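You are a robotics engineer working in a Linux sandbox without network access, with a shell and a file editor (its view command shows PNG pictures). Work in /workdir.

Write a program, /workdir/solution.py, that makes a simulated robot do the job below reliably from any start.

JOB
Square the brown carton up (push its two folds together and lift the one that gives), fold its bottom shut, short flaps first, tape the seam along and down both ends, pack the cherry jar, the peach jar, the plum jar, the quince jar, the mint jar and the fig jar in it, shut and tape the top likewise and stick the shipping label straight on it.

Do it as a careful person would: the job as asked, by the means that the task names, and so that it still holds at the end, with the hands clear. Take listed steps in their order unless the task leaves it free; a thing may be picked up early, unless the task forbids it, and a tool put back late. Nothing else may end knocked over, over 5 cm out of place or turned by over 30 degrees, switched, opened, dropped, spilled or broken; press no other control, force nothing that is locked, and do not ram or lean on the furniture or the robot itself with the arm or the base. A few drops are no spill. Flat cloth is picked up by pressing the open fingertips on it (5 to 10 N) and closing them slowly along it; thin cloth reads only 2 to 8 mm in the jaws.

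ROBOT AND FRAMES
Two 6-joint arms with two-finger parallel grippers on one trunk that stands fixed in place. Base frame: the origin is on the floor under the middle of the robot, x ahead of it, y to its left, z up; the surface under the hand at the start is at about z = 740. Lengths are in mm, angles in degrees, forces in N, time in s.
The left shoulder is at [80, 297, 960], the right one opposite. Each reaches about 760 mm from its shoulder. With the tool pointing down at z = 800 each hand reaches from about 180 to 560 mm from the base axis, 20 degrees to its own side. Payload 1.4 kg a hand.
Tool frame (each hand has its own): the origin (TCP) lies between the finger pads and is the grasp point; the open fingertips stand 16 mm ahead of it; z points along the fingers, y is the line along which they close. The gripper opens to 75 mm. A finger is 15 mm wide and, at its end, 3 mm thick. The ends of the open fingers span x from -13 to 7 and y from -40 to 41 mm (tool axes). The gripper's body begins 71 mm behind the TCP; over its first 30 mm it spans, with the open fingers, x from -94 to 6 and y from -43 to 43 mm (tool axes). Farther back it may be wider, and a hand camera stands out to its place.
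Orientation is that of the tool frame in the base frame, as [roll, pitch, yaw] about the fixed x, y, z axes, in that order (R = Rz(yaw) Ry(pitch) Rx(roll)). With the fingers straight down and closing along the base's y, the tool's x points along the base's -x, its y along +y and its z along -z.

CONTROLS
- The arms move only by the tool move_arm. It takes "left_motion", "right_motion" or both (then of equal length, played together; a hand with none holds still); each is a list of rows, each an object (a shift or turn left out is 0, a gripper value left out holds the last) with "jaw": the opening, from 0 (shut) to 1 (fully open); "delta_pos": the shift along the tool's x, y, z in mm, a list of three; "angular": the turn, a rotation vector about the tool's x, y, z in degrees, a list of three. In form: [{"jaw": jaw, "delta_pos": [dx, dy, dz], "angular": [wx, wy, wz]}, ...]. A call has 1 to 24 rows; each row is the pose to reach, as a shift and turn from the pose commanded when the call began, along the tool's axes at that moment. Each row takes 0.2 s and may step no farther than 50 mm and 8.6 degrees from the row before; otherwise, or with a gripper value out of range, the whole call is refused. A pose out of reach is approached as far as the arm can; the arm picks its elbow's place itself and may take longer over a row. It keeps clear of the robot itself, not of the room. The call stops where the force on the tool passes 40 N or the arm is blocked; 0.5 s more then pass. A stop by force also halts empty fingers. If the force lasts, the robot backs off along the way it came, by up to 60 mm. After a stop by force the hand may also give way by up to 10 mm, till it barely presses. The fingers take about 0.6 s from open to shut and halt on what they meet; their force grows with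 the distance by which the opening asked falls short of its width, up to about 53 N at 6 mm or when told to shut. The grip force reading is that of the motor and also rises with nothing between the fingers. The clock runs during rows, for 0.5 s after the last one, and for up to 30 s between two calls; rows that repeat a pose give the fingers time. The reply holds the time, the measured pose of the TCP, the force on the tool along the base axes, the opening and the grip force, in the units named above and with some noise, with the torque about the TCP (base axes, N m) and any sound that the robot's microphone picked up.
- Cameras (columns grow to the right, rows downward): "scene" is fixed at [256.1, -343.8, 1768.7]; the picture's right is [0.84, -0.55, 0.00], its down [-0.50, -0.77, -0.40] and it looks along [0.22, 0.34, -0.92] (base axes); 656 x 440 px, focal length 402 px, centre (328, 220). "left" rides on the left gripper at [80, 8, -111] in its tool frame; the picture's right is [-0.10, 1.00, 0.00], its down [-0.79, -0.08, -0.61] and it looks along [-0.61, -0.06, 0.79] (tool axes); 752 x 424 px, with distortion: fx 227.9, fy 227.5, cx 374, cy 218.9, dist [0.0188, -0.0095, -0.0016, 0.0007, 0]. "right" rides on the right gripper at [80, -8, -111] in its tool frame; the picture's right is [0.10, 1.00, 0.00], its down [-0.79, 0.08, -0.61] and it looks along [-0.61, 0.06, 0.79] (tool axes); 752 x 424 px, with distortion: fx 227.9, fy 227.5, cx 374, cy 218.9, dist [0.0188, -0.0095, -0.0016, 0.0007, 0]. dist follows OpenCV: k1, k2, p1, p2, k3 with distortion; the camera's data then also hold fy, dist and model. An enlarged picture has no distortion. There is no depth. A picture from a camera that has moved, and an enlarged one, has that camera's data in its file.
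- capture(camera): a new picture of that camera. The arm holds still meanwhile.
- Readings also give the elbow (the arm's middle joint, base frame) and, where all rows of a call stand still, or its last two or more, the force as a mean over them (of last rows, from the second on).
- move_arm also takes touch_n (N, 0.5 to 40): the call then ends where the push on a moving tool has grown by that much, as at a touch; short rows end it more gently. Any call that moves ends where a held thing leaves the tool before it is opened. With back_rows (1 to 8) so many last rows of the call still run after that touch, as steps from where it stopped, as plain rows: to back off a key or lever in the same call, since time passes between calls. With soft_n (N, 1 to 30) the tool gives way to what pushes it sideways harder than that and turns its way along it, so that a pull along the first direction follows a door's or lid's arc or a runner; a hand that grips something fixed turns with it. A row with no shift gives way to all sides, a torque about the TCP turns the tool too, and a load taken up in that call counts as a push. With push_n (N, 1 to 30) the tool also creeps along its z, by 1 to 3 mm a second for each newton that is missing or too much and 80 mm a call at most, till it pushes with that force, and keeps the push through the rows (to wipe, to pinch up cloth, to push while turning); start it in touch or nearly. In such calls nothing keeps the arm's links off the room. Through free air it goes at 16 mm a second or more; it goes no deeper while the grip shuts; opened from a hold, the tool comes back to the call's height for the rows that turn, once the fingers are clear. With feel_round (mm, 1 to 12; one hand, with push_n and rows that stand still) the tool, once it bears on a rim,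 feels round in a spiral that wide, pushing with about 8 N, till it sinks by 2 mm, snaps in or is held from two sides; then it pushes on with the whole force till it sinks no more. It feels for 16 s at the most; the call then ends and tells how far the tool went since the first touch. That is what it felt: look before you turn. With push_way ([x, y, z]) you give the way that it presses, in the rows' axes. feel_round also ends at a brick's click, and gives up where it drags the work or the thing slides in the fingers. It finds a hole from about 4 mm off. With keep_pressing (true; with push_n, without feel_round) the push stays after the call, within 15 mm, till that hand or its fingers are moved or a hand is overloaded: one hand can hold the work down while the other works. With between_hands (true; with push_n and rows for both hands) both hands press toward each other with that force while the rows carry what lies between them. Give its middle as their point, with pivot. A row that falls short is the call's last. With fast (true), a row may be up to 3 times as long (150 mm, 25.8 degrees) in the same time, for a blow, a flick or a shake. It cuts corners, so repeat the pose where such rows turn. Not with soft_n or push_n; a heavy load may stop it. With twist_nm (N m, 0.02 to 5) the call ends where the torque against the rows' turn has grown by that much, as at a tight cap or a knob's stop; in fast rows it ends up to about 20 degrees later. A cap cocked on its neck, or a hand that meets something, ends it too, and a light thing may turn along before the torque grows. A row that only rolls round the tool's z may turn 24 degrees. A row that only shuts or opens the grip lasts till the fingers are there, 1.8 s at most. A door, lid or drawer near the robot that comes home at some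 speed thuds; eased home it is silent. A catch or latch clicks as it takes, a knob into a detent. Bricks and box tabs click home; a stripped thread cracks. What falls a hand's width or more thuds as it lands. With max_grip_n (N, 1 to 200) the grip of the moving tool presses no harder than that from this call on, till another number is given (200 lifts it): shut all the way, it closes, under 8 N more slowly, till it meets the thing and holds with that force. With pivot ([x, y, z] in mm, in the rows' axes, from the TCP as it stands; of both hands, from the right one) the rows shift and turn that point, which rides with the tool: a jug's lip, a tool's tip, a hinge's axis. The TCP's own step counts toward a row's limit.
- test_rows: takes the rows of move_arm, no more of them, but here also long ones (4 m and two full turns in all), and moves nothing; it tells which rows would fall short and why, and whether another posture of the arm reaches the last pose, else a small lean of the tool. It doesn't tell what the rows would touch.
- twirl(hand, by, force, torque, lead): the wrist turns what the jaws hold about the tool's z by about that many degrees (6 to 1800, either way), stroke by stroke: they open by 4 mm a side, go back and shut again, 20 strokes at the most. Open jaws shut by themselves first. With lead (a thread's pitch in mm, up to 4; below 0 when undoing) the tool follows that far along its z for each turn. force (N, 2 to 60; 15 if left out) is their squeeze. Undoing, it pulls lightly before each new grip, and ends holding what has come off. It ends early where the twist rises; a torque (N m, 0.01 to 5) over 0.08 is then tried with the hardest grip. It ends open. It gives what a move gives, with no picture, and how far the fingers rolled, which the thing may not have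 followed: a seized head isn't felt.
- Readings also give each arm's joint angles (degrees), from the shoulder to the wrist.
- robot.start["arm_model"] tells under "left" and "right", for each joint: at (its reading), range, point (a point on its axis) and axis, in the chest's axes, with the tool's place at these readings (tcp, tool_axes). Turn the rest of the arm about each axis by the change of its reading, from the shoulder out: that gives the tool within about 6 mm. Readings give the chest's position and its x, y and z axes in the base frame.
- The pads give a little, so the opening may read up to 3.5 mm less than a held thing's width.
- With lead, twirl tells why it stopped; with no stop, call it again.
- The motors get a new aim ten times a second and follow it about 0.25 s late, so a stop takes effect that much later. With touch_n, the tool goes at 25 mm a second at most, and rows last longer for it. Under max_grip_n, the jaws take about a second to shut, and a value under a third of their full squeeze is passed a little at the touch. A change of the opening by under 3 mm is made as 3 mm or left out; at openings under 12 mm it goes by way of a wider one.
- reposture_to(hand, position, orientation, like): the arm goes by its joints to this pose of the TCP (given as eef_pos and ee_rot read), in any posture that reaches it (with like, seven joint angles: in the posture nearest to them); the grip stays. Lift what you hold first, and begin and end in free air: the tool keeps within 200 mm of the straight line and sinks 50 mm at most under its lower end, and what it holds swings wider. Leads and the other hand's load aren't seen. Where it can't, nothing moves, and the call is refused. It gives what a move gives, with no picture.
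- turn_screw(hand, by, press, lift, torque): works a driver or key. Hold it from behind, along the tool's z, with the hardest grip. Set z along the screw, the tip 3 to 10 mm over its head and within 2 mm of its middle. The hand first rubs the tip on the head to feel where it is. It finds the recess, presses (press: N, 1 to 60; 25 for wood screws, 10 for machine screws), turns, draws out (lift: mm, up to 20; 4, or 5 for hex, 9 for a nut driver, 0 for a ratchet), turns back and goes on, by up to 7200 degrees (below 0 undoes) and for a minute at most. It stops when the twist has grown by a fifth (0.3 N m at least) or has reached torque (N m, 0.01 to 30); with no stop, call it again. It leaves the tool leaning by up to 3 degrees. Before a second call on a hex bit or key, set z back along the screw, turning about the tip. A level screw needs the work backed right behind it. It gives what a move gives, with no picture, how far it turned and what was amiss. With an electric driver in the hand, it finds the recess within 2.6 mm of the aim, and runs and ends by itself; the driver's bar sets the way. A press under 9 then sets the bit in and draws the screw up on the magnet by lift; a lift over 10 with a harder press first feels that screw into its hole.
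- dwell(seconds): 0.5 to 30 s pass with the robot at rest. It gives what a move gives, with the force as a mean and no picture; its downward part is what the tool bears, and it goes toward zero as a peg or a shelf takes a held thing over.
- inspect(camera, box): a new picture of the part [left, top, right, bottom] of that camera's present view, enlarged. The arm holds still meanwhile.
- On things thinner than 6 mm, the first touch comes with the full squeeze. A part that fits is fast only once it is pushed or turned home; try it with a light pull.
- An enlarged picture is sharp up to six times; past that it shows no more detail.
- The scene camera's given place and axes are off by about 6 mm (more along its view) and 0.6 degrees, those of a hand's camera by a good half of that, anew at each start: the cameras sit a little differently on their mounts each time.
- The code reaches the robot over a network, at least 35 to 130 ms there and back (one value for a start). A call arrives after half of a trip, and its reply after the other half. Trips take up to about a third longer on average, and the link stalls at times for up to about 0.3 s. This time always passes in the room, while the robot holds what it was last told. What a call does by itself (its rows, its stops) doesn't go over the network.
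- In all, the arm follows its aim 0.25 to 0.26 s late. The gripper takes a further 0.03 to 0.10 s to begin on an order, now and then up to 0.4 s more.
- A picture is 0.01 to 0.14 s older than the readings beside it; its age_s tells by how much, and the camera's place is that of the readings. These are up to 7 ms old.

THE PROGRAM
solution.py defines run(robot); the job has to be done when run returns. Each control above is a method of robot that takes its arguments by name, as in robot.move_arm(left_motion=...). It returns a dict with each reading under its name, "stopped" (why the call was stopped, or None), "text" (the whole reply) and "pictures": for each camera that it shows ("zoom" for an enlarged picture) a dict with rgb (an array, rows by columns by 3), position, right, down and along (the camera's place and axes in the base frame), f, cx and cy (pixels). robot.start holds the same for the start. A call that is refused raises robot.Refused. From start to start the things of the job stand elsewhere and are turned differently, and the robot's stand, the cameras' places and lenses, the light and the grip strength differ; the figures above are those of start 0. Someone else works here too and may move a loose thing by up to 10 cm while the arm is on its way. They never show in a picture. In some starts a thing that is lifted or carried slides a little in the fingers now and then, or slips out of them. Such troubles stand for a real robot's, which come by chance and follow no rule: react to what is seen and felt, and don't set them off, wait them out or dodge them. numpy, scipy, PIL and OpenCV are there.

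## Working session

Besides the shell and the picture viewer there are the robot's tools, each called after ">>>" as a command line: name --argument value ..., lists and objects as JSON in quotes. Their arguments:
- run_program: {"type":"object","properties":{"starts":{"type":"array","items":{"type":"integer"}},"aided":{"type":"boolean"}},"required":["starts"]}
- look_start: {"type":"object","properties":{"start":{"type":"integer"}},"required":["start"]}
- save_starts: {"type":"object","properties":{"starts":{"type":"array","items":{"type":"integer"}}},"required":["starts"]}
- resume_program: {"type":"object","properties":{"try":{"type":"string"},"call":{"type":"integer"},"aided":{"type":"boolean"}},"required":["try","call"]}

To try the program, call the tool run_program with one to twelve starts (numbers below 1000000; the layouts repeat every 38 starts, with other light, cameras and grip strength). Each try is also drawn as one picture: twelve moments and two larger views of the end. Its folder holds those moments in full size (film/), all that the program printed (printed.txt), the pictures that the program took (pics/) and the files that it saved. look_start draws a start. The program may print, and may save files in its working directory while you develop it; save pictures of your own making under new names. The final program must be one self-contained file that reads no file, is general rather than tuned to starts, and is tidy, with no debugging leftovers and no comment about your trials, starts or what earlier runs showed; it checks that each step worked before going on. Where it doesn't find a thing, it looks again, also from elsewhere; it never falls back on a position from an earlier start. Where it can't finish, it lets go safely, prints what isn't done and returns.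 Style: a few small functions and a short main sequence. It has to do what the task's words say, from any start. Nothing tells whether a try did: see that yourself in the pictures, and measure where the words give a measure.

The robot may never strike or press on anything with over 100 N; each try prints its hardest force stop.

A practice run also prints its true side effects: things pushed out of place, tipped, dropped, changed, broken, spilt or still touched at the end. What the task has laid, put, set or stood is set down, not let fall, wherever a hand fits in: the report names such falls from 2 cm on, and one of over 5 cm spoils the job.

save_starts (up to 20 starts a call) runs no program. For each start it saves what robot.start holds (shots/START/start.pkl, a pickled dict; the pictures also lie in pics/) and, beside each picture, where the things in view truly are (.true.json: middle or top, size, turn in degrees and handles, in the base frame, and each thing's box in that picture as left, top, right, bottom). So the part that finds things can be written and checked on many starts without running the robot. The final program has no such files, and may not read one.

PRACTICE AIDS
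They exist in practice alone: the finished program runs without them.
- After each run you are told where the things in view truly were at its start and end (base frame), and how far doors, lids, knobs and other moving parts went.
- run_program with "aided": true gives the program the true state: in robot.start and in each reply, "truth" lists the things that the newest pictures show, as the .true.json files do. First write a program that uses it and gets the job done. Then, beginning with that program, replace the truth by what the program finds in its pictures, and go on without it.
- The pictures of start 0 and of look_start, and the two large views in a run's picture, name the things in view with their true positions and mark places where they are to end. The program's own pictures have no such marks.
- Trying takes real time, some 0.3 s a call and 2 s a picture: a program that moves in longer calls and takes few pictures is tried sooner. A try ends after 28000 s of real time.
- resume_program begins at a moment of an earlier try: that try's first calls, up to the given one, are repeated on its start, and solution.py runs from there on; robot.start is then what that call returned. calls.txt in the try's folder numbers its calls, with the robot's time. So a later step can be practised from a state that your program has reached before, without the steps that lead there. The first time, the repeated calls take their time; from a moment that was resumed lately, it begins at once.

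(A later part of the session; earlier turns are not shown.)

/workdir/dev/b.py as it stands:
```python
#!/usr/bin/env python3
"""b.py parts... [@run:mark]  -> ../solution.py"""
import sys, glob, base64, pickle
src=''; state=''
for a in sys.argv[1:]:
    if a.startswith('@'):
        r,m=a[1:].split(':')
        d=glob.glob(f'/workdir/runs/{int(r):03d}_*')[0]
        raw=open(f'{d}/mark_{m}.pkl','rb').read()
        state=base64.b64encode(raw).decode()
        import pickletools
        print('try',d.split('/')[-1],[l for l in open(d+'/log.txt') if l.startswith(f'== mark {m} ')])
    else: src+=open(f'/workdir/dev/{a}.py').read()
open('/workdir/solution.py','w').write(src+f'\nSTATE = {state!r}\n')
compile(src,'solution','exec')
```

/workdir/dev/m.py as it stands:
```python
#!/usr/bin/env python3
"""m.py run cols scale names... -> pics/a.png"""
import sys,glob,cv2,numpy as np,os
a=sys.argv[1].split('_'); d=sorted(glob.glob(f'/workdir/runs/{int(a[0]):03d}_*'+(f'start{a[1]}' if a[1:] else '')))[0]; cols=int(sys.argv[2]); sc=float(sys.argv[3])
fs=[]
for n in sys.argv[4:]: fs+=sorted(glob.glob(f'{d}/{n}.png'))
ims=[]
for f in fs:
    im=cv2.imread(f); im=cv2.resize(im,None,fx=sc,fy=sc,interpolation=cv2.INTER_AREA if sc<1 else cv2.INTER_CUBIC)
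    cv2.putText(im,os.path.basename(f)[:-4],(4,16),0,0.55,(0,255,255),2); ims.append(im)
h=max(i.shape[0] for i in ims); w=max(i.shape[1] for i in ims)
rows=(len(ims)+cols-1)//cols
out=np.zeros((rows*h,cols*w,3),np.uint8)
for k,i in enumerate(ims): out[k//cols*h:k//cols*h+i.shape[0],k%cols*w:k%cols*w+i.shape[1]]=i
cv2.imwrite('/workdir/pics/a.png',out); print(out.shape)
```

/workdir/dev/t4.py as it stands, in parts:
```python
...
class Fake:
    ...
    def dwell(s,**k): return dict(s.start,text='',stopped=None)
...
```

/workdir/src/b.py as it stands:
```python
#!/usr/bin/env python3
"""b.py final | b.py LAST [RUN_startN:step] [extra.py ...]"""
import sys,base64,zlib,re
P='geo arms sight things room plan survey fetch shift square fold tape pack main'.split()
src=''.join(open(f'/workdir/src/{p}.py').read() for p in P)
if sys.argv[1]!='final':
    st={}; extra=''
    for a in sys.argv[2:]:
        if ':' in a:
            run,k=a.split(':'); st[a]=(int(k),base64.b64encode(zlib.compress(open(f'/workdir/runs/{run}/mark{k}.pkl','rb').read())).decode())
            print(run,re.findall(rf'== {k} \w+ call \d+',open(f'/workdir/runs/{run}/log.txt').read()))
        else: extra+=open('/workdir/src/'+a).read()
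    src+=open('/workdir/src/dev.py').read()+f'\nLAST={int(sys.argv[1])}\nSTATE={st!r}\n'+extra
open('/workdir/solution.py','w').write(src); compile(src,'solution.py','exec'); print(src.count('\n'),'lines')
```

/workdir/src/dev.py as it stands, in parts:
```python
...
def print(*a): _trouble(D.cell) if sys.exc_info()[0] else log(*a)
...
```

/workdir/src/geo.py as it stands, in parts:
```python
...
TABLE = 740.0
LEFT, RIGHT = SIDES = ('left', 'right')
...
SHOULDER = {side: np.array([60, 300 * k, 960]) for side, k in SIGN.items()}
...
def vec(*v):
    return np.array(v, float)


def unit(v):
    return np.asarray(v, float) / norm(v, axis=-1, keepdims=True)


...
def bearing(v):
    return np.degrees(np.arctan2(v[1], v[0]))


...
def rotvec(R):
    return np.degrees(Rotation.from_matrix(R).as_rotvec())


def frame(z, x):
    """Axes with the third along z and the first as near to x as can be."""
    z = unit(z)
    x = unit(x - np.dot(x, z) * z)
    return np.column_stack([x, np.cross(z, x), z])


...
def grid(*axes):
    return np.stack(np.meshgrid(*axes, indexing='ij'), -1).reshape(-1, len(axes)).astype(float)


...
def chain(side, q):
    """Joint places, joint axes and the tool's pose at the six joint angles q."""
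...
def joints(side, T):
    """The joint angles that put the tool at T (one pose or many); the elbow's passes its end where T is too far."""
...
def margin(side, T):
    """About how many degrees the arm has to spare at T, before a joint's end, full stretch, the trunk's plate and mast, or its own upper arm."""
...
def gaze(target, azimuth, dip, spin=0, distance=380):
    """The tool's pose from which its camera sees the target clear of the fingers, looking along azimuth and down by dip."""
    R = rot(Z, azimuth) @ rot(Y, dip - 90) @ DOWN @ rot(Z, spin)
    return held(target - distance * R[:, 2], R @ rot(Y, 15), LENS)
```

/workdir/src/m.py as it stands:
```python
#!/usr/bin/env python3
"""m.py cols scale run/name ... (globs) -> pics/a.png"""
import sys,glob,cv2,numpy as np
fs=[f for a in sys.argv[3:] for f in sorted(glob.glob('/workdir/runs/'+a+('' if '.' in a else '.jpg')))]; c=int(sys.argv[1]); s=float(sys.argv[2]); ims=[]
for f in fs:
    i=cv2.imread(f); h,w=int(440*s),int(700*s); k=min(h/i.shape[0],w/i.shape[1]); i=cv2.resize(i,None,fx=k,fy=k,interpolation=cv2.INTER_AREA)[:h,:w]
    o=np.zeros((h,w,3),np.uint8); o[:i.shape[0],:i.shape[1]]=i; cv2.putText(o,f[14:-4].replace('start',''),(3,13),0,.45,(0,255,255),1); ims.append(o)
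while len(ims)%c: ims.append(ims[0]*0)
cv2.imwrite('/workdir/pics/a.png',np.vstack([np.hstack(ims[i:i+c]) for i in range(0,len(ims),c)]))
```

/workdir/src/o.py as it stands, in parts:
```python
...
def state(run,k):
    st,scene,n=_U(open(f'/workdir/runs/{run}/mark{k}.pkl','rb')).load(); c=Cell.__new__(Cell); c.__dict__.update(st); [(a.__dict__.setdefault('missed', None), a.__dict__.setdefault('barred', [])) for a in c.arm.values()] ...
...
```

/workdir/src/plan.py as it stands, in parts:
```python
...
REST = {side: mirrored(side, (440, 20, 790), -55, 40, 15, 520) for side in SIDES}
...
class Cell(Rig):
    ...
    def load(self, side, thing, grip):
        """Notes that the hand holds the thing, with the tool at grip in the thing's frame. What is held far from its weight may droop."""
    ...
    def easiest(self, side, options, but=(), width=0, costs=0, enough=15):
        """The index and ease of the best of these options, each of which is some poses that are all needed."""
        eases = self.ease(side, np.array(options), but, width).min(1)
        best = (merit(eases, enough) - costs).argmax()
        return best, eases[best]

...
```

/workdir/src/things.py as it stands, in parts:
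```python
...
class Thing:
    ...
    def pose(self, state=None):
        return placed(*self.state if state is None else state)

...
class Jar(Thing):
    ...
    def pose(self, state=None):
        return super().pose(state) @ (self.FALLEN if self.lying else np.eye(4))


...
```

View /workdir/pics/c1.png

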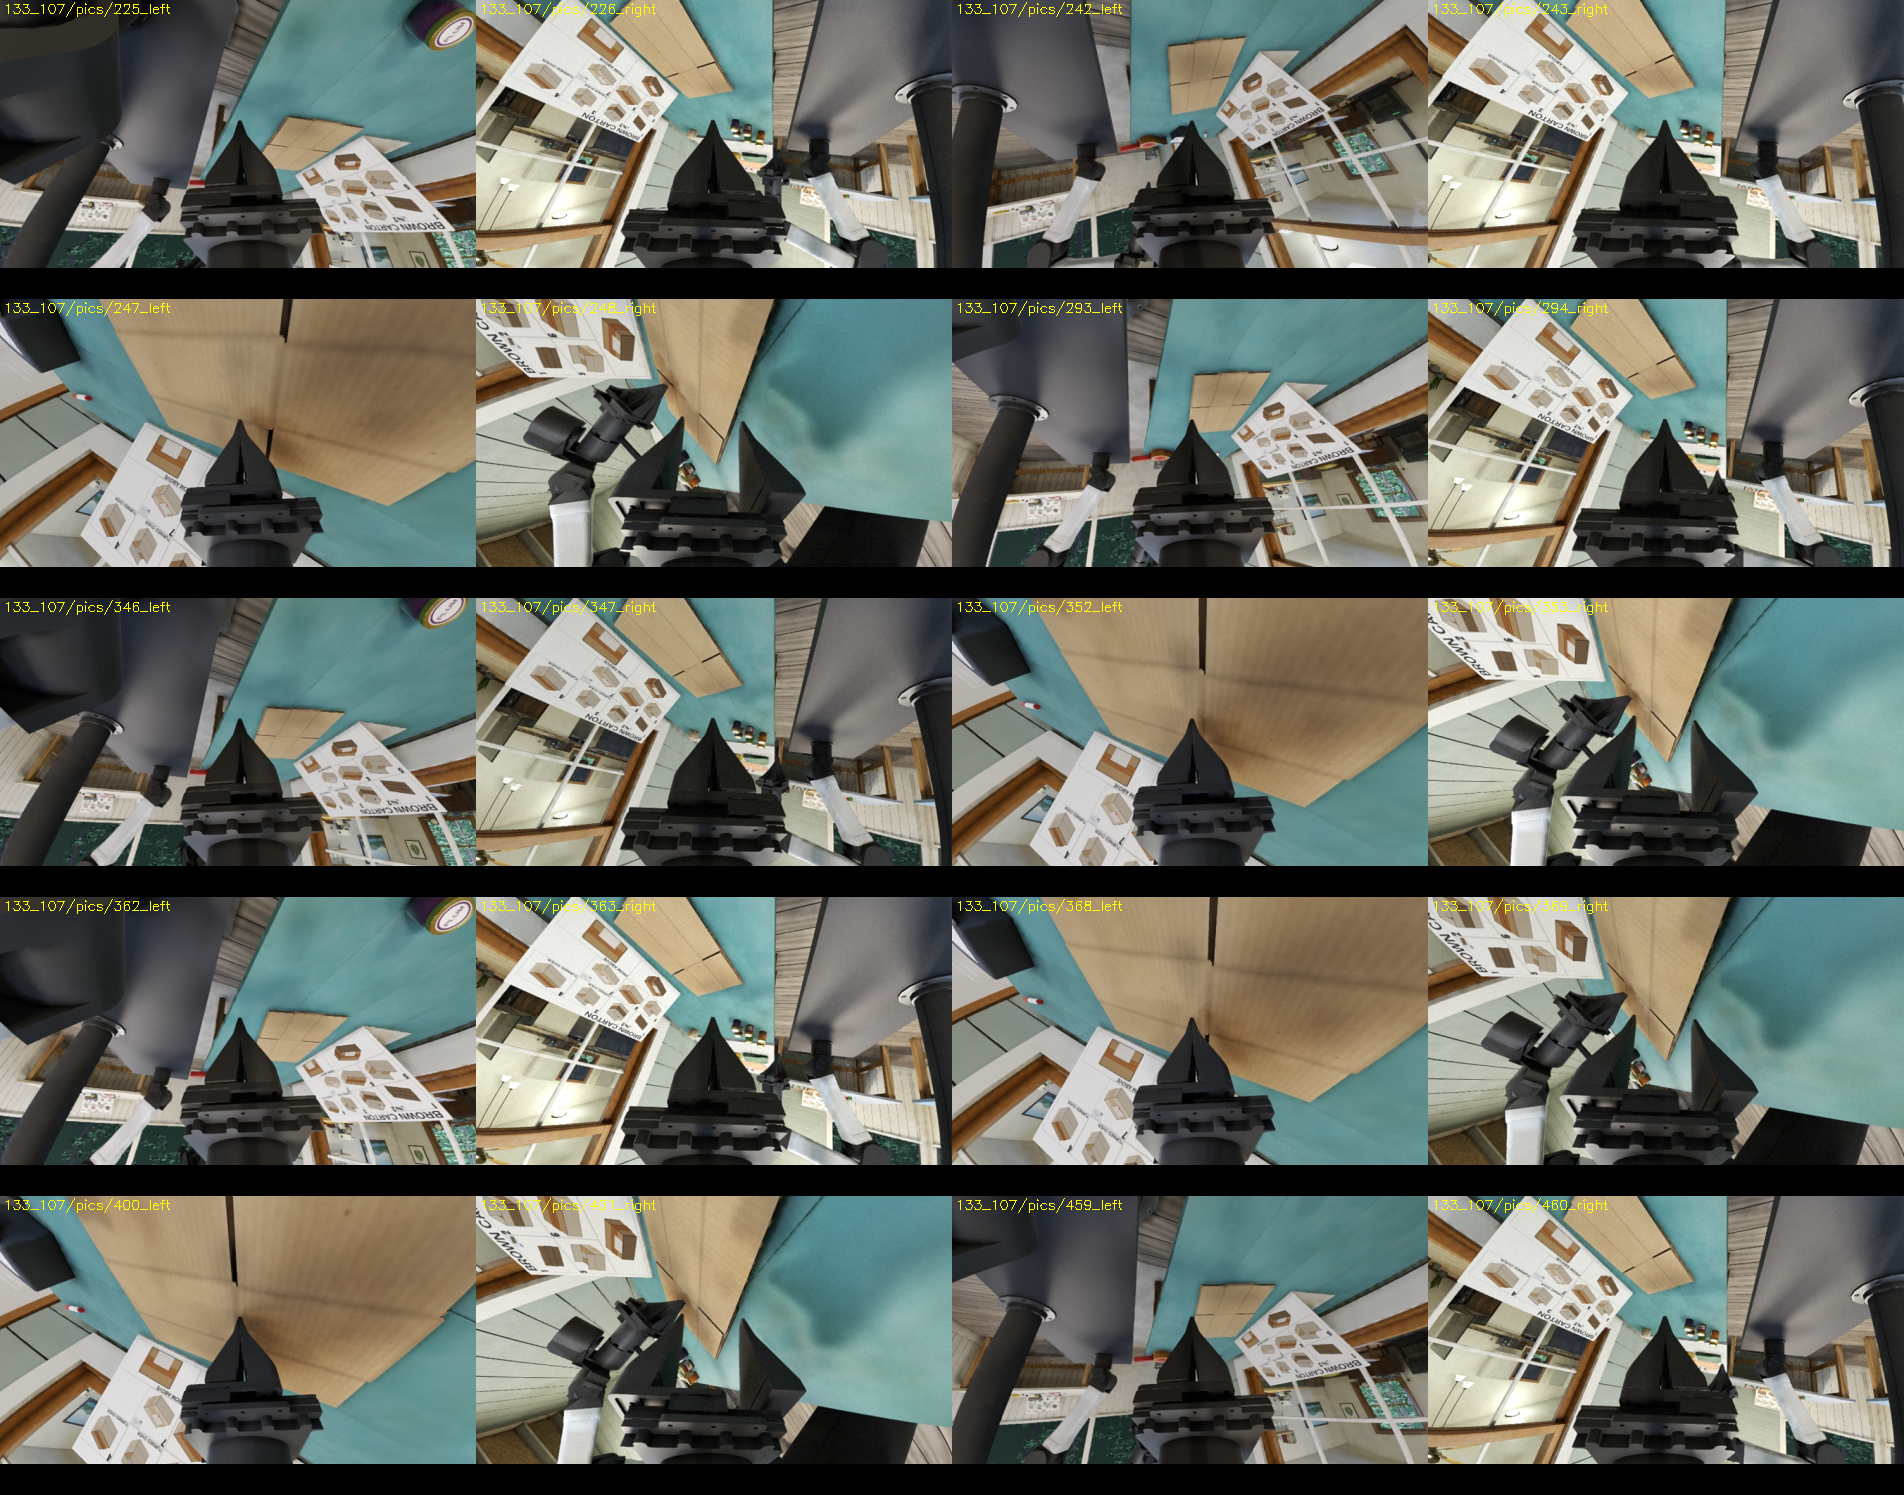

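```bash
cd /workdir/src && OMP_NUM_THREADS=1 python3 - <<'E'
from o import *
import re
cam=lambda p: pose(vec(*p['position']),frame(vec(*p['along']),vec(*p['right'])))
print('REST',REST[LEFT][:3,3],joints(LEFT,REST[LEFT]))
def tool(run,f):
    p0=json.load(open(f'/workdir/runs/{run}/pics/000_left.json'))
    M=pose(vec(80,8,-111),frame(vec(-.61,-.06,.79),vec(-.1,1,0)))
    return cam(json.load(open(f)))@inv(M)
for run,lo,hi in (('133_start107',100,530),('133_start98',500,660)):
    print(run)
    for f in sorted(glob.glob(f'/workdir/runs/{run}/pics/*_left.json'),key=lambda f:int(f.split('/')[-1].split('_')[0])):
        n=int(f.split('/')[-1].split('_')[0])
        if lo<=n<=hi:
            T=tool(run,f); print(n,T[:3,3].round(),joints(LEFT,T).round(),'m %.0f'%margin(LEFT,T))
E
grep -n "reposture" /workdir/runs/133_start107/calls.txt | head -8; for s in 102 98 107 108 109 110 111 112 113 114 115 116; do echo -n "$s:$(grep -c reposture /workdir/runs/133_start$s/calls.txt) "; done; for d in /workdir/runs/131_start* /workdir/runs/125_start*; do echo -n "${d##*start}:$(grep -c reposture $d/calls.txt) "; done
```

```text
REST [ 274.7  234.1 1077.9] [ 10.  -27.2 105.9  72.   68.8 -52.7]
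133_start107
100 [531. 425. 856.] [-15.  62.  38.  73.  91.   1.] m 4
115 [390. 243. 863.] [10. 34. 88. 64. 91.  1.] m 24
125 [352. 295. 916.] [ -4.   6. 113.  56.  68. -60.] m 32
127 [322. 255. 914.] [ 11.  -7. 126.  43.  92.   2.] m 16
129 [337. 209. 916.] [ 24.   8. 111.  59. 114.  63.] m 21
131 [ 260.  235. 1063.] [ 11. -25. 106.  76.  70. -51.] m 12
135 [292. 248. 861.] [ 23.   9. 124.  54.  91. -66.] m 24
149 [318. 293. 864.] [  1.  19. 112.  57.  90.   2.] m 21
179 [546.  -2. 774.] [24. 84. 18. 61. 71. 42.] m -1
225 [ 266.  237. 1059.] [ 12. -25. 108.  74.  72. -50.] m 14
232 [556.  90. 779.] [17. 64. 55. 42. 74. 17.] m 14
242 [ 259.  234. 1061.] [ 12. -25. 107.  76.  70. -50.] m 12
247 [537. -28. 779.] [27. 74. 38. 49. 75. 51.] m 4
293 [ 259.  234. 1055.] [ 12. -24. 107.  76.  70. -50.] m 12
300 [537. -34. 775.] [28. 76. 34. 50. 76. 52.] m 2
346 [ 264.  233. 1058.] [ 12. -25. 107.  75.  70. -50.] m 13
352 [537. -41. 774.] [28. 84. 18. 60. 76. 52.] m -2
362 [ 266.  232. 1057.] [ 12. -25. 107.  74.  71. -50.] m 14
368 [532. -38. 772.] [28. 84. 18. 61. 76. 52.] m -2
377 [ 264.  233. 1056.] [ 12. -25. 108.  74.  70. -50.] m 14
384 [534. -38. 774.] [28. 84. 18. 61. 76. 52.] m -2
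393 [ 266.  233. 1060.] [ 12. -25. 107.  74.  70. -50.] m 14
400 [532. -38. 772.] [28. 84. 18. 61. 76. 52.] m -2
444 [ 265.  233. 1058.] [ 12. -25. 107.  74.  70. -50.] m 14
451 [532. -40. 769.] [28. 83. 21. 59. 76. 53.] m -1
459 [ 261.  235. 1059.] [ 11. -25. 107.  76.  70. -50.] m 12
471 [ 260.  233. 1056.] [ 12. -25. 108.  75.  70. -50.] m 13
476 [517.  65. 779.] [22. 53. 76. 29. 80. 28.] m 32
486 [ 260.  233. 1061.] [ 12. -25. 106.  76.  70. -50.] m 12
492 [537.  22. 782.] [22. 67. 51. 44. 73. 45.] m 11
133_start98
501 [150. 398. 923.] [-56. -34. 140.  71.  69. -83.] m 17
512 [149. 400. 926.] [-60. -35. 140.  71.  66. -82.] m 16
515 [150. 399. 926.] [-59. -36. 141.  70.  66. -81.] m 16
525 [145. 402. 927.] [-60. -35. 140.  71.  68. -84.] m 17
528 [145. 404. 926.] [-60. -36. 141.  70.  68. -82.] m 17
538 [148. 399. 926.] [-59. -35. 140.  71.  67. -80.] m 16
541 [149. 400. 926.] [-59. -36. 141.  70.  67. -78.] m 16
551 [149. 400. 926.] [-59. -35. 140.  71.  67. -83.] m 16
554 [149. 401. 926.] [-59. -36. 141.  70.  67. -81.] m 16
565 [148. 401. 927.] [-59. -35. 140.  71.  67. -81.] m 17
568 [148. 401. 928.] [-58. -36. 140.  70.  68. -77.] m 17
578 [149. 401. 926.] [-60. -36. 140.  71.  66. -84.] m 16
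588 [155. 433. 918.] [-69.  -7. 128.  70.  64. -57.] m 16
591 [182. 321. 927.] [  6. -45. 144.  68. 114.  61.] m 7
594 [185. 320. 927.] [  6. -44. 144.  68. 115.  64.] m 9
596 [ 275.  231. 1076.] [ 12. -27. 106.  71.  71. -51.] m 17
599 [417. 388. 866.] [-11.  33.  88.  57.  92. -11.] m 31
605 [439.  90. 985.] [ 36.  23.  78.  63.  94. -80.] m 25
613 [ 273.  231. 1079.] [ 12. -28. 106.  71.  71. -49.] m 17
616 [453. 471. 865.] [-23.  48.  63.  67.  93.   2.] m 20
621 [377. 119. 982.] [ 39.   8.  98.  59.  95. -78.] m 29
629 [ 274.  231. 1078.] [ 12. -28. 106.  71.  71. -49.] m 17
632 [331. 549. 868.] [-39.  32.  89.  57.  92. -25.] m 21
639 [408. 106. 985.] [ 37.  15.  89.  61.  95. -80.] m 27
647 [ 274.  231. 1079.] [ 12. -27. 106.  71.  71. -49.] m 17
650 [408. 547. 867.] [-35.  47.  64.  67.  93.   2.] m 21
655 [410.  20. 981.] [35. 24. 77. 64. 94. 99.] m 19
193:193 360.0 s reposture_to
198:198 369.0 s reposture_to
257:257 451.2 s reposture_to
262:262 461.1 s reposture_to
307:307 519.9 s reposture_to
312:312 529.7 s reposture_to
322:322 546.8 s reposture_to
327:327 556.6 s reposture_to
102:4 98:17 107:18 108:2 109:0 110:1 111:0 112:0 113:3 114:0 115:0 116:1 100:0 101:0 102:10 103:0 104:1 105:3 106:0 95:0 96:5 97:0 98:14 99:3 85:0 86:0 87:0 88:2 89:0 90:0 91:0 92:0 93:1 94:2 
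```

View /workdir/pics/c2.png

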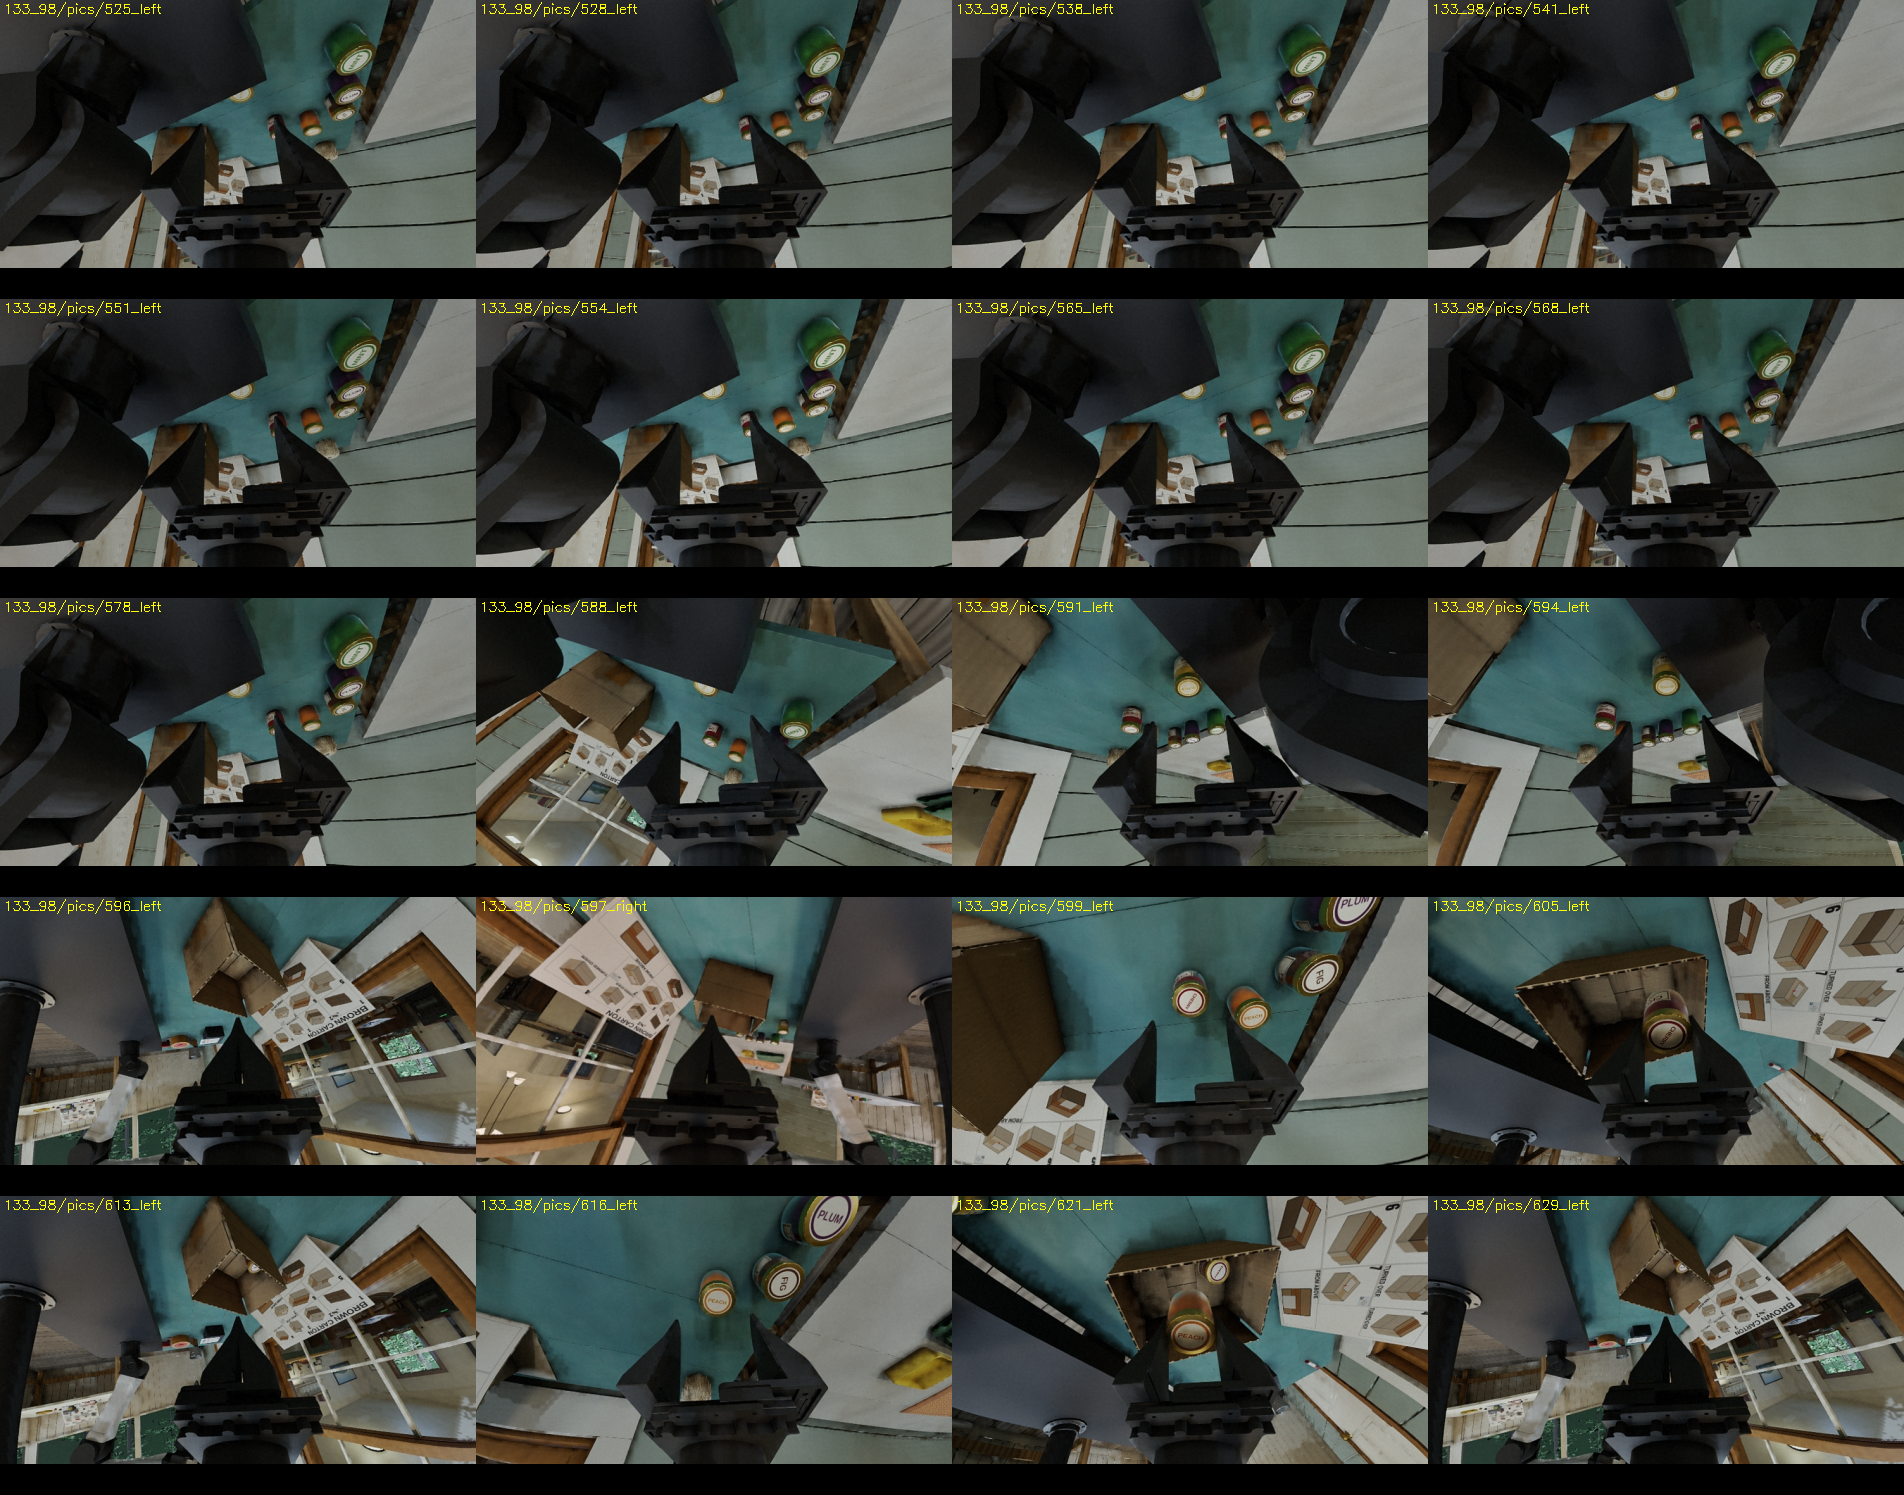

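```bash
cd /workdir; for n in 191 208 255 305 320 399 414; do sed -n "$n,$((n+4))p" runs/133_start107/calls.txt | tr '\n' ';'; echo; done; for n in 225 242 293 346 362 459 471; do python3 -c "
import json;p=json.load(open('runs/133_start107/pics/${n}_left.json'));print($n,{k:v for k,v in p.items() if k in ('age_s','position','along','time_s')})"; done
cd src; OMP_NUM_THREADS=1 python3 - <<'E'
from o import *
c=state('108_start22',8)
for spot in ((280,325),(221,368),(240,250),(330,300)):
  for skew in (-50,0,50):
    target=vec(*spot,TABLE+30); azimuth = bearing(target - SHOULDER[LEFT]) + skew
    ways = grid((-30, 0, 30), (70, 60, 50, 40), (-40, 0, 40), (0, 80))
    options = [[gaze(target, azimuth + aside, dip, spin, 290 + more)] for aside, dip, spin, more in ways]
    k,e=c.easiest(LEFT, options, costs=np.abs(ways - (0, 50, 0, 0)) @ (0.02, 0.2, 0.02, 0.05))
    T=options[k][0]; print(spot,skew,ways[k],T[:3,3].round(),joints(LEFT,T).round(),'ease %.0f'%e,'tip-shoulder %.0f'%norm(T[:3,3]-SHOULDER[LEFT]))
E
```

```text
191 354.8 s move_arm;192 359.2 s move_arm;193 360.0 s reposture_to;194 360.1 s capture;195 360.2 s capture;
208 382.0 s move_arm;209 385.2 s move_arm;210 385.3 s capture;211 385.4 s capture;212 389.8 s move_arm;
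255 445.7 s move_arm;256 450.4 s move_arm;257 451.2 s reposture_to;258 451.3 s capture;259 451.4 s capture;
305 514.4 s move_arm;306 519.1 s move_arm;307 519.9 s reposture_to;308 520.0 s capture;309 520.0 s capture;
320 541.3 s move_arm;321 546.0 s move_arm;322 546.8 s reposture_to;323 546.9 s capture;324 547.0 s capture;
399 663.5 s move_arm;400 668.3 s move_arm;401 669.0 s reposture_to;402 669.1 s capture;403 669.2 s capture;
414 690.6 s move_arm;415 694.8 s move_arm;416 694.9 s capture;417 695.0 s capture;418 699.9 s move_arm;
225 {'position': [211.9, 348.6, 1117.3], 'along': [0.3984, -0.8263, -0.3981], 'age_s': 0.042}
242 {'position': [206.9, 346.9, 1119.4], 'along': [0.3787, -0.8361, -0.3967], 'age_s': 0.032}
293 {'position': [209.3, 346.8, 1115.2], 'along': [0.3683, -0.8349, -0.4089], 'age_s': 0.043}
346 {'position': [212.4, 345.9, 1115.9], 'along': [0.38, -0.838, -0.3917], 'age_s': 0.042}
362 {'position': [213.7, 344.8, 1114.6], 'along': [0.3851, -0.8362, -0.3905], 'age_s': 0.019}
459 {'position': [208.6, 347.3, 1117.7], 'along': [0.383, -0.8349, -0.3951], 'age_s': 0.037}
471 {'position': [209.0, 345.7, 1114.7], 'along': [0.3769, -0.837, -0.3966], 'age_s': 0.03}
(280, 325) -50 [ 0. 50.  0.  0.] [231. 371. 925.] [-32. -23. 135.  61.  66. -74.] ease 15 tip-shoulder 189
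(280, 325) 0 [-30.  60.  40.   0.] [223. 316. 929.] [ 12. -40. 144.  56.  96. -50.] ease 15 tip-shoulder 166
(280, 325) 50 [ 0. 50.  0.  0.] [243. 269. 925.] [ 19. -23. 135.  61. 114.  74.] ease 15 tip-shoulder 189
(221, 368) -50 [ 0. 50.  0.  0.] [161. 399. 925.] [-57. -32. 139.  70.  65. -83.] ease 15 tip-shoulder 146
(221, 368) 0 [-30.  70.  40.   0.] [197. 340. 935.] [  7. -32. 139.  65. 100. -40.] ease 11 tip-shoulder 145
(221, 368) 50 [ 0. 50.  0.  0.] [201. 304. 925.] [ 11. -32. 139.  70. 115.  83.] ease 15 tip-shoulder 146
(240, 250) -50 [ 0. 50.  0.  0.] [212. 311. 925.] [-15. -30. 138.  67.  65. -80.] ease 15 tip-shoulder 157
(240, 250) 0 [-30.  70.  40.   0.] [203. 243. 935.] [ 43. -30. 138.  63.  99. -42.] ease 14 tip-shoulder 156
(240, 250) 50 [ 0. 50.  0.  0.] [185. 212. 925.] [ 47. -30. 138.  67. 115.  80.] ease 15 tip-shoulder 157
(330, 300) -50 [ 0. 50.  0.  0.] [287. 351. 925.] [-20. -13. 128.  56.  67. -68.] ease 15 tip-shoulder 235
(330, 300) 0 [-30.  50.   0.   0.] [272. 333. 925.] [-15. -22. 135.  49.  73. -42.] ease 15 tip-shoulder 217
(330, 300) 50 [ 0. 50.  0.  0.] [287. 249. 925.] [ 20. -13. 128.  56. 113.  68.] ease 15 tip-shoulder 235
```

```bash
cd /workdir && src/m.py 3 0.9 133_start107/pics/{131_left,225_left,242_left,444_left,471_left,486_left}.png; grep -n "class View" -A45 src/sight.py | head -70
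```

```text
16:class View:
17-    """A hand camera's picture, undistorted and evenly bright, and where it was taken from."""
18-
19-    def __init__(self, arm, other, picture):
20-        self.arm, self.faults, self.shake = arm, faults(arm.side, arm.angles), np.zeros(6)
21-        self.tool = nudged(arm.reading, self.faults[:, :6] @ arm.slack())
22-        axes = frame(picture['along'], picture['right'])
23-        self.mount = inv(arm.reading) @ pose(picture['position'], axes)
24-        self.lens = np.array([[picture['f'], 0, picture['cx']], [0, picture.get('fy', picture['f']), picture['cy']], [0, 0, 1]])
25-        maps = cv2.initUndistortRectifyMap(self.lens, picture.get('dist'), None, self.lens, picture['rgb'].shape[1::-1], cv2.CV_32F)
26-        rgb = cv2.GaussianBlur(cv2.remap(picture['rgb'].astype('f4'), *maps, cv2.INTER_CUBIC, borderMode=cv2.BORDER_REPLICATE), (0, 0), 0.6)
27-        self.clear = self.unhidden(rgb.shape[:2], other)
28-        self.rgb = rgb * np.float32(105 / rgb.mean())
29-
30-    def unhidden(self, shape, other):
31-        """Which pixels neither the hand's own parts, a jar in it nor the other hand cover."""
32-        own = [at(self.camera() @ inv(self.mount), part) for part in hand_parts(self.arm.width)[:3] + [self.arm.load] * isinstance(self.arm.thing, Jar)]
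33-        hidden = np.zeros(shape, np.uint8)
34-        for part in own + [at(other.true(), part) for part in hand_parts(other.width)]:
35-            pixels, depth = self.project(part)
36-            if (depth > 20).sum() > 2:
37-                cv2.fillConvexPoly(hidden, cv2.convexHull(pixels[depth > 20].astype(np.int32)), 1)
38-        hidden[[0, -1]] = hidden[:, [0, -1]] = 1
39-        return cv2.dilate(hidden, np.ones((9, 9))) == 0
40-
41-    def camera(self, twist=0):
42-        return nudged(self.tool, self.faults @ self.arm.fault + self.shake + twist) @ self.mount
43-
44-    def project(self, points, twist=0):
45-        local = at(inv(self.camera(twist)), points) @ self.lens.T
46-        return local[..., :2] / np.maximum(local[..., 2:], 1), local[..., 2]
47-
48-    def sample(self, image, points):
49-        """The image's values at these points of the room, and whether each is in view."""
50-        pixels, depth = self.project(points)
51-        u, v = np.moveaxis(np.clip(pixels + 0.5, 0, np.array(self.clear.shape[::-1]) - 1).astype(int), -1, 0)
52-        return image[v, u], self.clear[v, u] & (depth > 20)
53-
54-
55-def tint(view, colour):
56-    """A map of the view from -1 (surely not this colour) to 1 (surely so)."""
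57-    r, g, b = view.rgb.transpose(2, 0, 1)
58-    total = r + g + b + 20
59-    warm, red = (r - b) / total, (r - g) / total
60-    scores = {'card': lambda: np.minimum((warm - 0.03) / 0.04, (0.2 - red) / 0.04), 'red': lambda: ((r - 2 * g + b) / total - 0.12) / 0.08,
61-              'white': lambda: (view.rgb.min(2) - 125) / 45, 'teal': lambda: np.minimum((-warm - 0.04) / 0.03, (-red - 0.045) / 0.025),
```

View /workdir/pics/a.png

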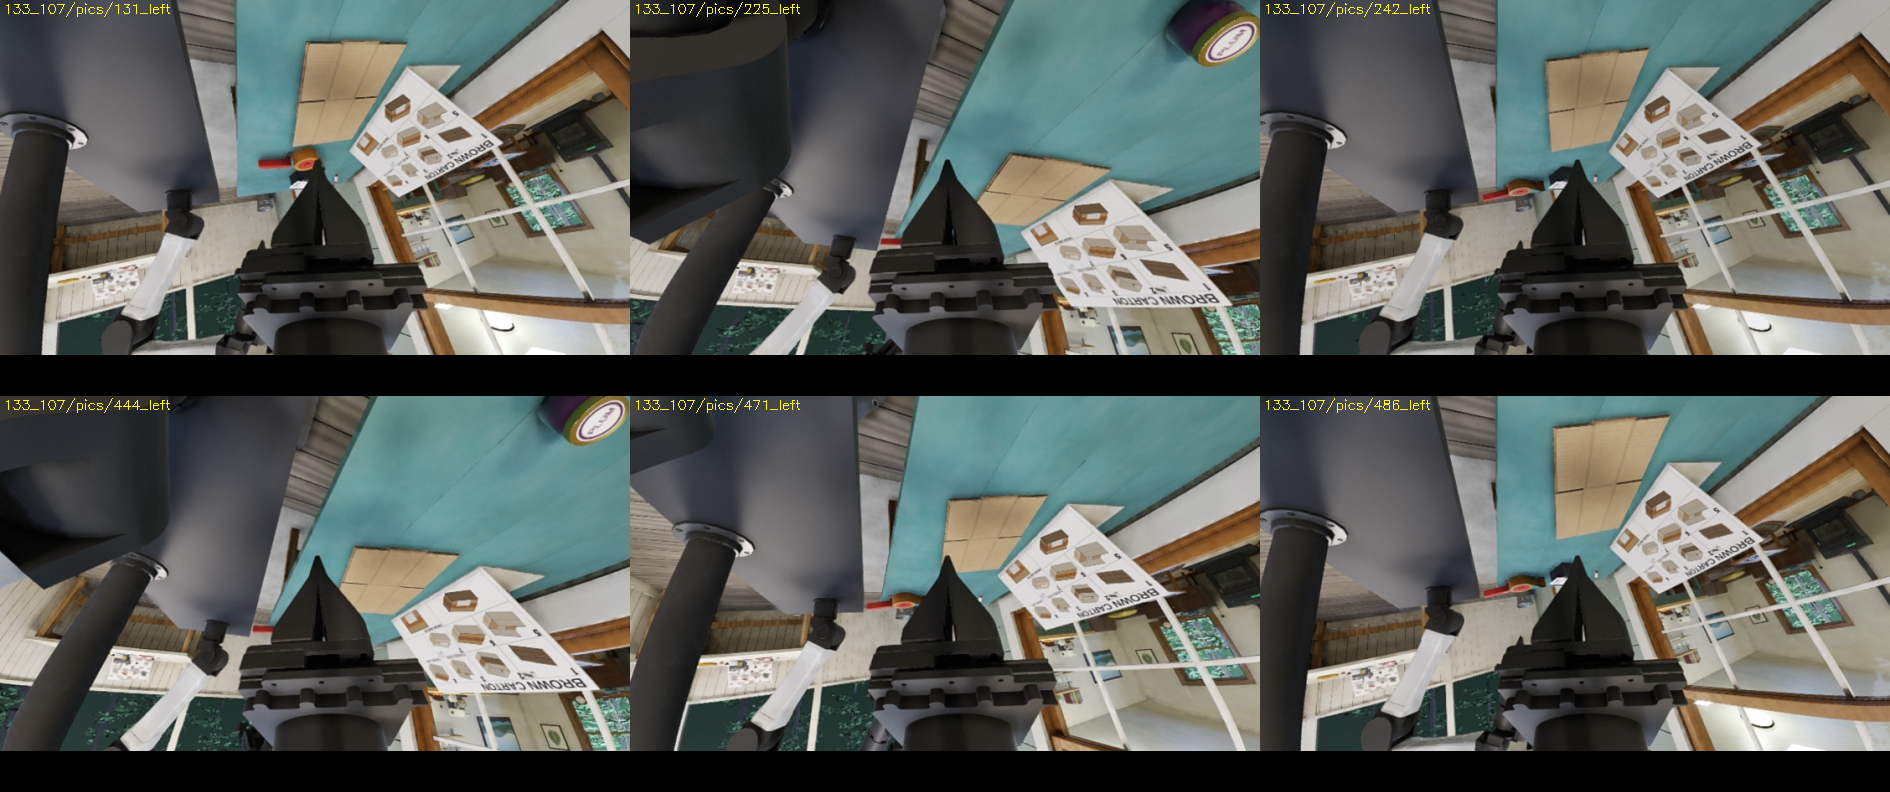

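```bash
cd /workdir/src && OMP_NUM_THREADS=1 python3 - <<'E'
from o import *
sift=cv2.SIFT_create(1500)
def load(f):
    p=json.load(open(f[:-4]+'.json')); K=np.array([[p['f'],0,p['cx']],[0,p.get('fy',p['f']),p['cy']],[0,0,1]])
    im=cv2.imread(f,0); m=np.full(im.shape,255,np.uint8); m[180:,260:510]=0
    k,d=sift.detectAndCompute(im,m); u=cv2.undistortPoints(np.array([x.pt for x in k])[:,None],K,np.array(p['dist']))[:,0]
    return unit(np.c_[u,np.ones(len(u))]),d,frame(vec(*p['along']),vec(*p['right'])),p
def rel(a,b):
    ms=[m for m,n in cv2.BFMatcher().knnMatch(a[1],b[1],k=2) if m.distance<.8*n.distance]
    A=a[0][[m.queryIdx for m in ms]];B=b[0][[m.trainIdx for m in ms]]
    best=(0,None); rng=np.random.default_rng(0)
    for _ in range(300):
        i=rng.choice(len(A),2,replace=False); R=Rotation.align_vectors(A[i],B[i])[0].as_matrix(); ok=norm(A-B@R.T,axis=1)<.02
        if ok.sum()>best[0]: best=(ok.sum(),ok)
    R=Rotation.align_vectors(A[best[1]],B[best[1]])[0].as_matrix()
    return rotvec(a[2]@R@b[2].T),best[0],len(A)
d='/workdir/runs/133_start107/pics/'
a=load(d+'131_left.png')
P,A,T=chain(LEFT,vec(12,-25,107,75,70,-50)); print(A.round(2))
for n in (225,242,293,346,362,377,393,444,459,471,486):
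    w,k,m=rel(a,load(d+f'{n}_left.png')); print(n,w.round(1),'%.1f'%norm(w),k,m)
E
ls -la /workdir/runs/133_start107/pics/ | sed -n 1,3p; ls -la --time-style=full-iso /workdir/runs/133_start107/pics/{131,225,242}_left.*; cat /workdir/runs/133_start107/pics/225_left.json; echo; cat /workdir/runs/133_start107/pics/242_left.json
```

```text
[[ 0.   0.  -1. ]
 [ 0.2  1.   0. ]
 [ 0.2  1.   0. ]
 [ 0.2  1.   0. ]
 [ 0.9 -0.2  0.4]
 [-0.3  0.4  0.9]]
225 [ 9.4 30.  -0.5] 31.4 51 106
242 [0.  0.  0.2] 0.2 411 451
293 [ 3.4 10.8 -0.2] 11.3 132 259
346 [ 8.  26.1 -0.4] 27.3 71 137
362 [ 8.7 27.9 -0.7] 29.2 68 148
377 [ 7.5 23.6 -0.6] 24.8 74 158
393 [ 8.5 27.8 -0.4] 29.1 65 125
444 [ 8.5 27.8 -0.6] 29.1 63 144
459 [ 4.8 16.  -0.3] 16.7 100 193
471 [ 3.5 10.9 -0.3] 11.5 127 255
486 [0.  0.  0.2] 0.2 449 493
total 87208
drwxr-xr-x 2 agent agent  20480 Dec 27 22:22 .
drwxr-xr-x 4 agent agent   4096 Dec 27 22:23 ..
-rw-r--r-- 1 agent agent    274 1970-01-01 00:00:00.000000000 +0000 /workdir/runs/133_start107/pics/131_left.json
-rw-r--r-- 1 agent agent 440328 1970-01-01 00:00:00.000000000 +0000 /workdir/runs/133_start107/pics/131_left.png
-rw-r--r-- 1 agent agent    275 1970-01-01 00:00:00.000000000 +0000 /workdir/runs/133_start107/pics/225_left.json
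-rw-r--r-- 1 agent agent 414537 1970-01-01 00:00:00.000000000 +0000 /workdir/runs/133_start107/pics/225_left.png
-rw-r--r-- 1 agent agent    275 1970-01-01 00:00:00.000000000 +0000 /workdir/runs/133_start107/pics/242_left.json
-rw-r--r-- 1 agent agent 433289 1970-01-01 00:00:00.000000000 +0000 /workdir/runs/133_start107/pics/242_left.png
{"position": [211.9, 348.6, 1117.3], "right": [0.9171, 0.355, 0.181], "down": [-0.0081, -0.4373, 0.8993], "along": [0.3984, -0.8263, -0.3981], "f": 227.9, "cx": 374.0, "cy": 218.9, "fy": 227.5, "dist": [0.0188, -0.0095, -0.0016, 0.0007, 0], "model": "radial", "age_s": 0.042}
{"position": [206.9, 346.9, 1119.4], "right": [0.9254, 0.3491, 0.1474], "down": [0.0152, -0.4229, 0.906], "along": [0.3787, -0.8361, -0.3967], "f": 227.9, "cx": 374.0, "cy": 218.9, "fy": 227.5, "dist": [0.0188, -0.0095, -0.0016, 0.0007, 0], "model": "radial", "age_s": 0.032}<stdin>:13: UserWarning: Optimal rotation is not uniquely or poorly defined for the given sets of vectors.
```

```bash
cd /workdir/src && cat > /tmp/scan.py <<'E'
import glob,json,cv2,numpy as np,sys
from multiprocessing import Pool
def one(d):
    out=[];tot=0
    for side in ('left','right'):
        fs=sorted(glob.glob(d+f'/pics/*_{side}.json'),key=lambda f:int(f.split('/')[-1].split('_')[0]))
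        P=[json.load(open(f)) for f in fs]; k=1 if side=='left' else -1
        idx=[i for i,p in enumerate(P) if np.linalg.norm(np.array(p['position'])-(215,350*k,1130))<45 and np.dot(p['along'],(.38,-.836*k,-.396))>.99]
        ims=[cv2.GaussianBlur(cv2.resize(cv2.imread(fs[i][:-4]+'png',0),(94,53),interpolation=cv2.INTER_AREA).astype('f4'),(0,0),1.5) for i in idx]
        if len(ims)<3: continue
        m=np.ones((53,94),bool); m[:,25:69]=0
        med=np.median(ims,0)
        for i,im in zip(idx,ims):
            c=np.corrcoef(im[m],med[m])[0,1]; tot+=1
            if c<.8: out.append((fs[i].split('/')[-1][:-5],round(c,2)))
    return d,tot,out
if __name__=='__main__':
    ds=sorted(sum([glob.glob(f'/workdir/runs/{r}_start*') for r in (119,122,123,125,131,133)],[]))
    T=0
    for d,t,o in Pool(4).map(one,ds):
        T+=t
        if o: print(d[14:],t,o[:12])
    print(len(ds),T)
E
OMP_NUM_THREADS=1 python3 /tmp/scan.py
```

```text
119_start51 26 [('002_left', np.float64(0.8))]
119_start55 65 [('002_left', np.float64(0.63)), ('003_right', np.float64(0.7))]
119_start57 63 [('002_left', np.float64(0.71))]
119_start59 64 [('002_left', np.float64(0.8))]
122_start61 61 [('002_left', np.float64(0.58))]
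122_start64 67 [('002_left', np.float64(0.78)), ('003_right', np.float64(0.68))]
122_start66 65 [('002_left', np.float64(0.74)), ('003_right', np.float64(0.71))]
122_start69 65 [('002_left', np.float64(0.49)), ('695_left', np.float64(0.54)), ('003_right', np.float64(0.8))]
122_start71 65 [('002_left', np.float64(0.42))]
122_start72 67 [('002_left', np.float64(0.57))]
123_start73 35 [('002_left', np.float64(0.79)), ('003_right', np.float64(0.66))]
123_start75 81 [('002_left', np.float64(0.73))]
123_start76 63 [('002_left', np.float64(0.68))]
123_start79 10 [('003_right', np.float64(0.77))]
123_start82 61 [('003_right', np.float64(0.76))]
123_start83 78 [('002_left', np.float64(0.78)), ('003_right', np.float64(0.76))]
125_start85 61 [('003_right', np.float64(0.77))]
125_start86 61 [('003_right', np.float64(0.68))]
125_start89 29 [('002_left', np.float64(0.76))]
125_start91 40 [('003_right', np.float64(0.76))]
125_start93 67 [('002_left', np.float64(0.75)), ('003_right', np.float64(0.7))]
131_start102 60 [('002_left', np.float64(0.74)), ('003_right', np.float64(0.67))]
131_start104 61 [('002_left', np.float64(0.76)), ('003_right', np.float64(0.73))]
131_start95 61 [('002_left', np.float64(0.7))]
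131_start99 63 [('002_left', np.float64(0.73))]
133_start102 63 [('002_left', np.float64(0.75)), ('003_right', np.float64(0.68))]
133_start107 83 [('002_left', np.float64(0.63)), ('225_left', np.float64(0.49)), ('293_left', np.float64(0.52)), ('346_left', np.float64(0.46)), ('362_left', np.float64(0.45)), ('377_left', np.float64(0.48)), ('393_left', np.float64(0.45)), ('444_left', np.float64(0.44)), ('459_left', np.float64(0.46)), ('471_left', np.float64(0.56)), ('003_right', np.float64(0.78))]
133_start109 61 [('002_left', np.float64(0.52))]
133_start110 63 [('002_left', np.float64(0.55))]
133_start111 32 [('002_left', np.float64(0.71)), ('003_right', np.float64(0.68))]
133_start113 60 [('002_left', np.float64(0.72))]
133_start114 70 [('002_left', np.float64(0.68))]
68 4146
```

```bash
cd /workdir && cat > solution.py <<'E'
import cv2
def run(robot):
    print('START', robot.start['text'][:1500])
    for k in range(3):
        for cam in ('left', 'scene'):
            r = robot.capture(camera=cam)
            cv2.imwrite(f'{cam}{k}.jpg', r['pictures'][cam]['rgb'][:, :, ::-1])
        r = robot.dwell(seconds=0.5 if k == 0 else 3)
        print(k, r['left_eef_pos'], r['left_ee_rot'], r['left_joint angles'], r['left_force'], r['left_elbow'])
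E
```

```text
(no output)
```

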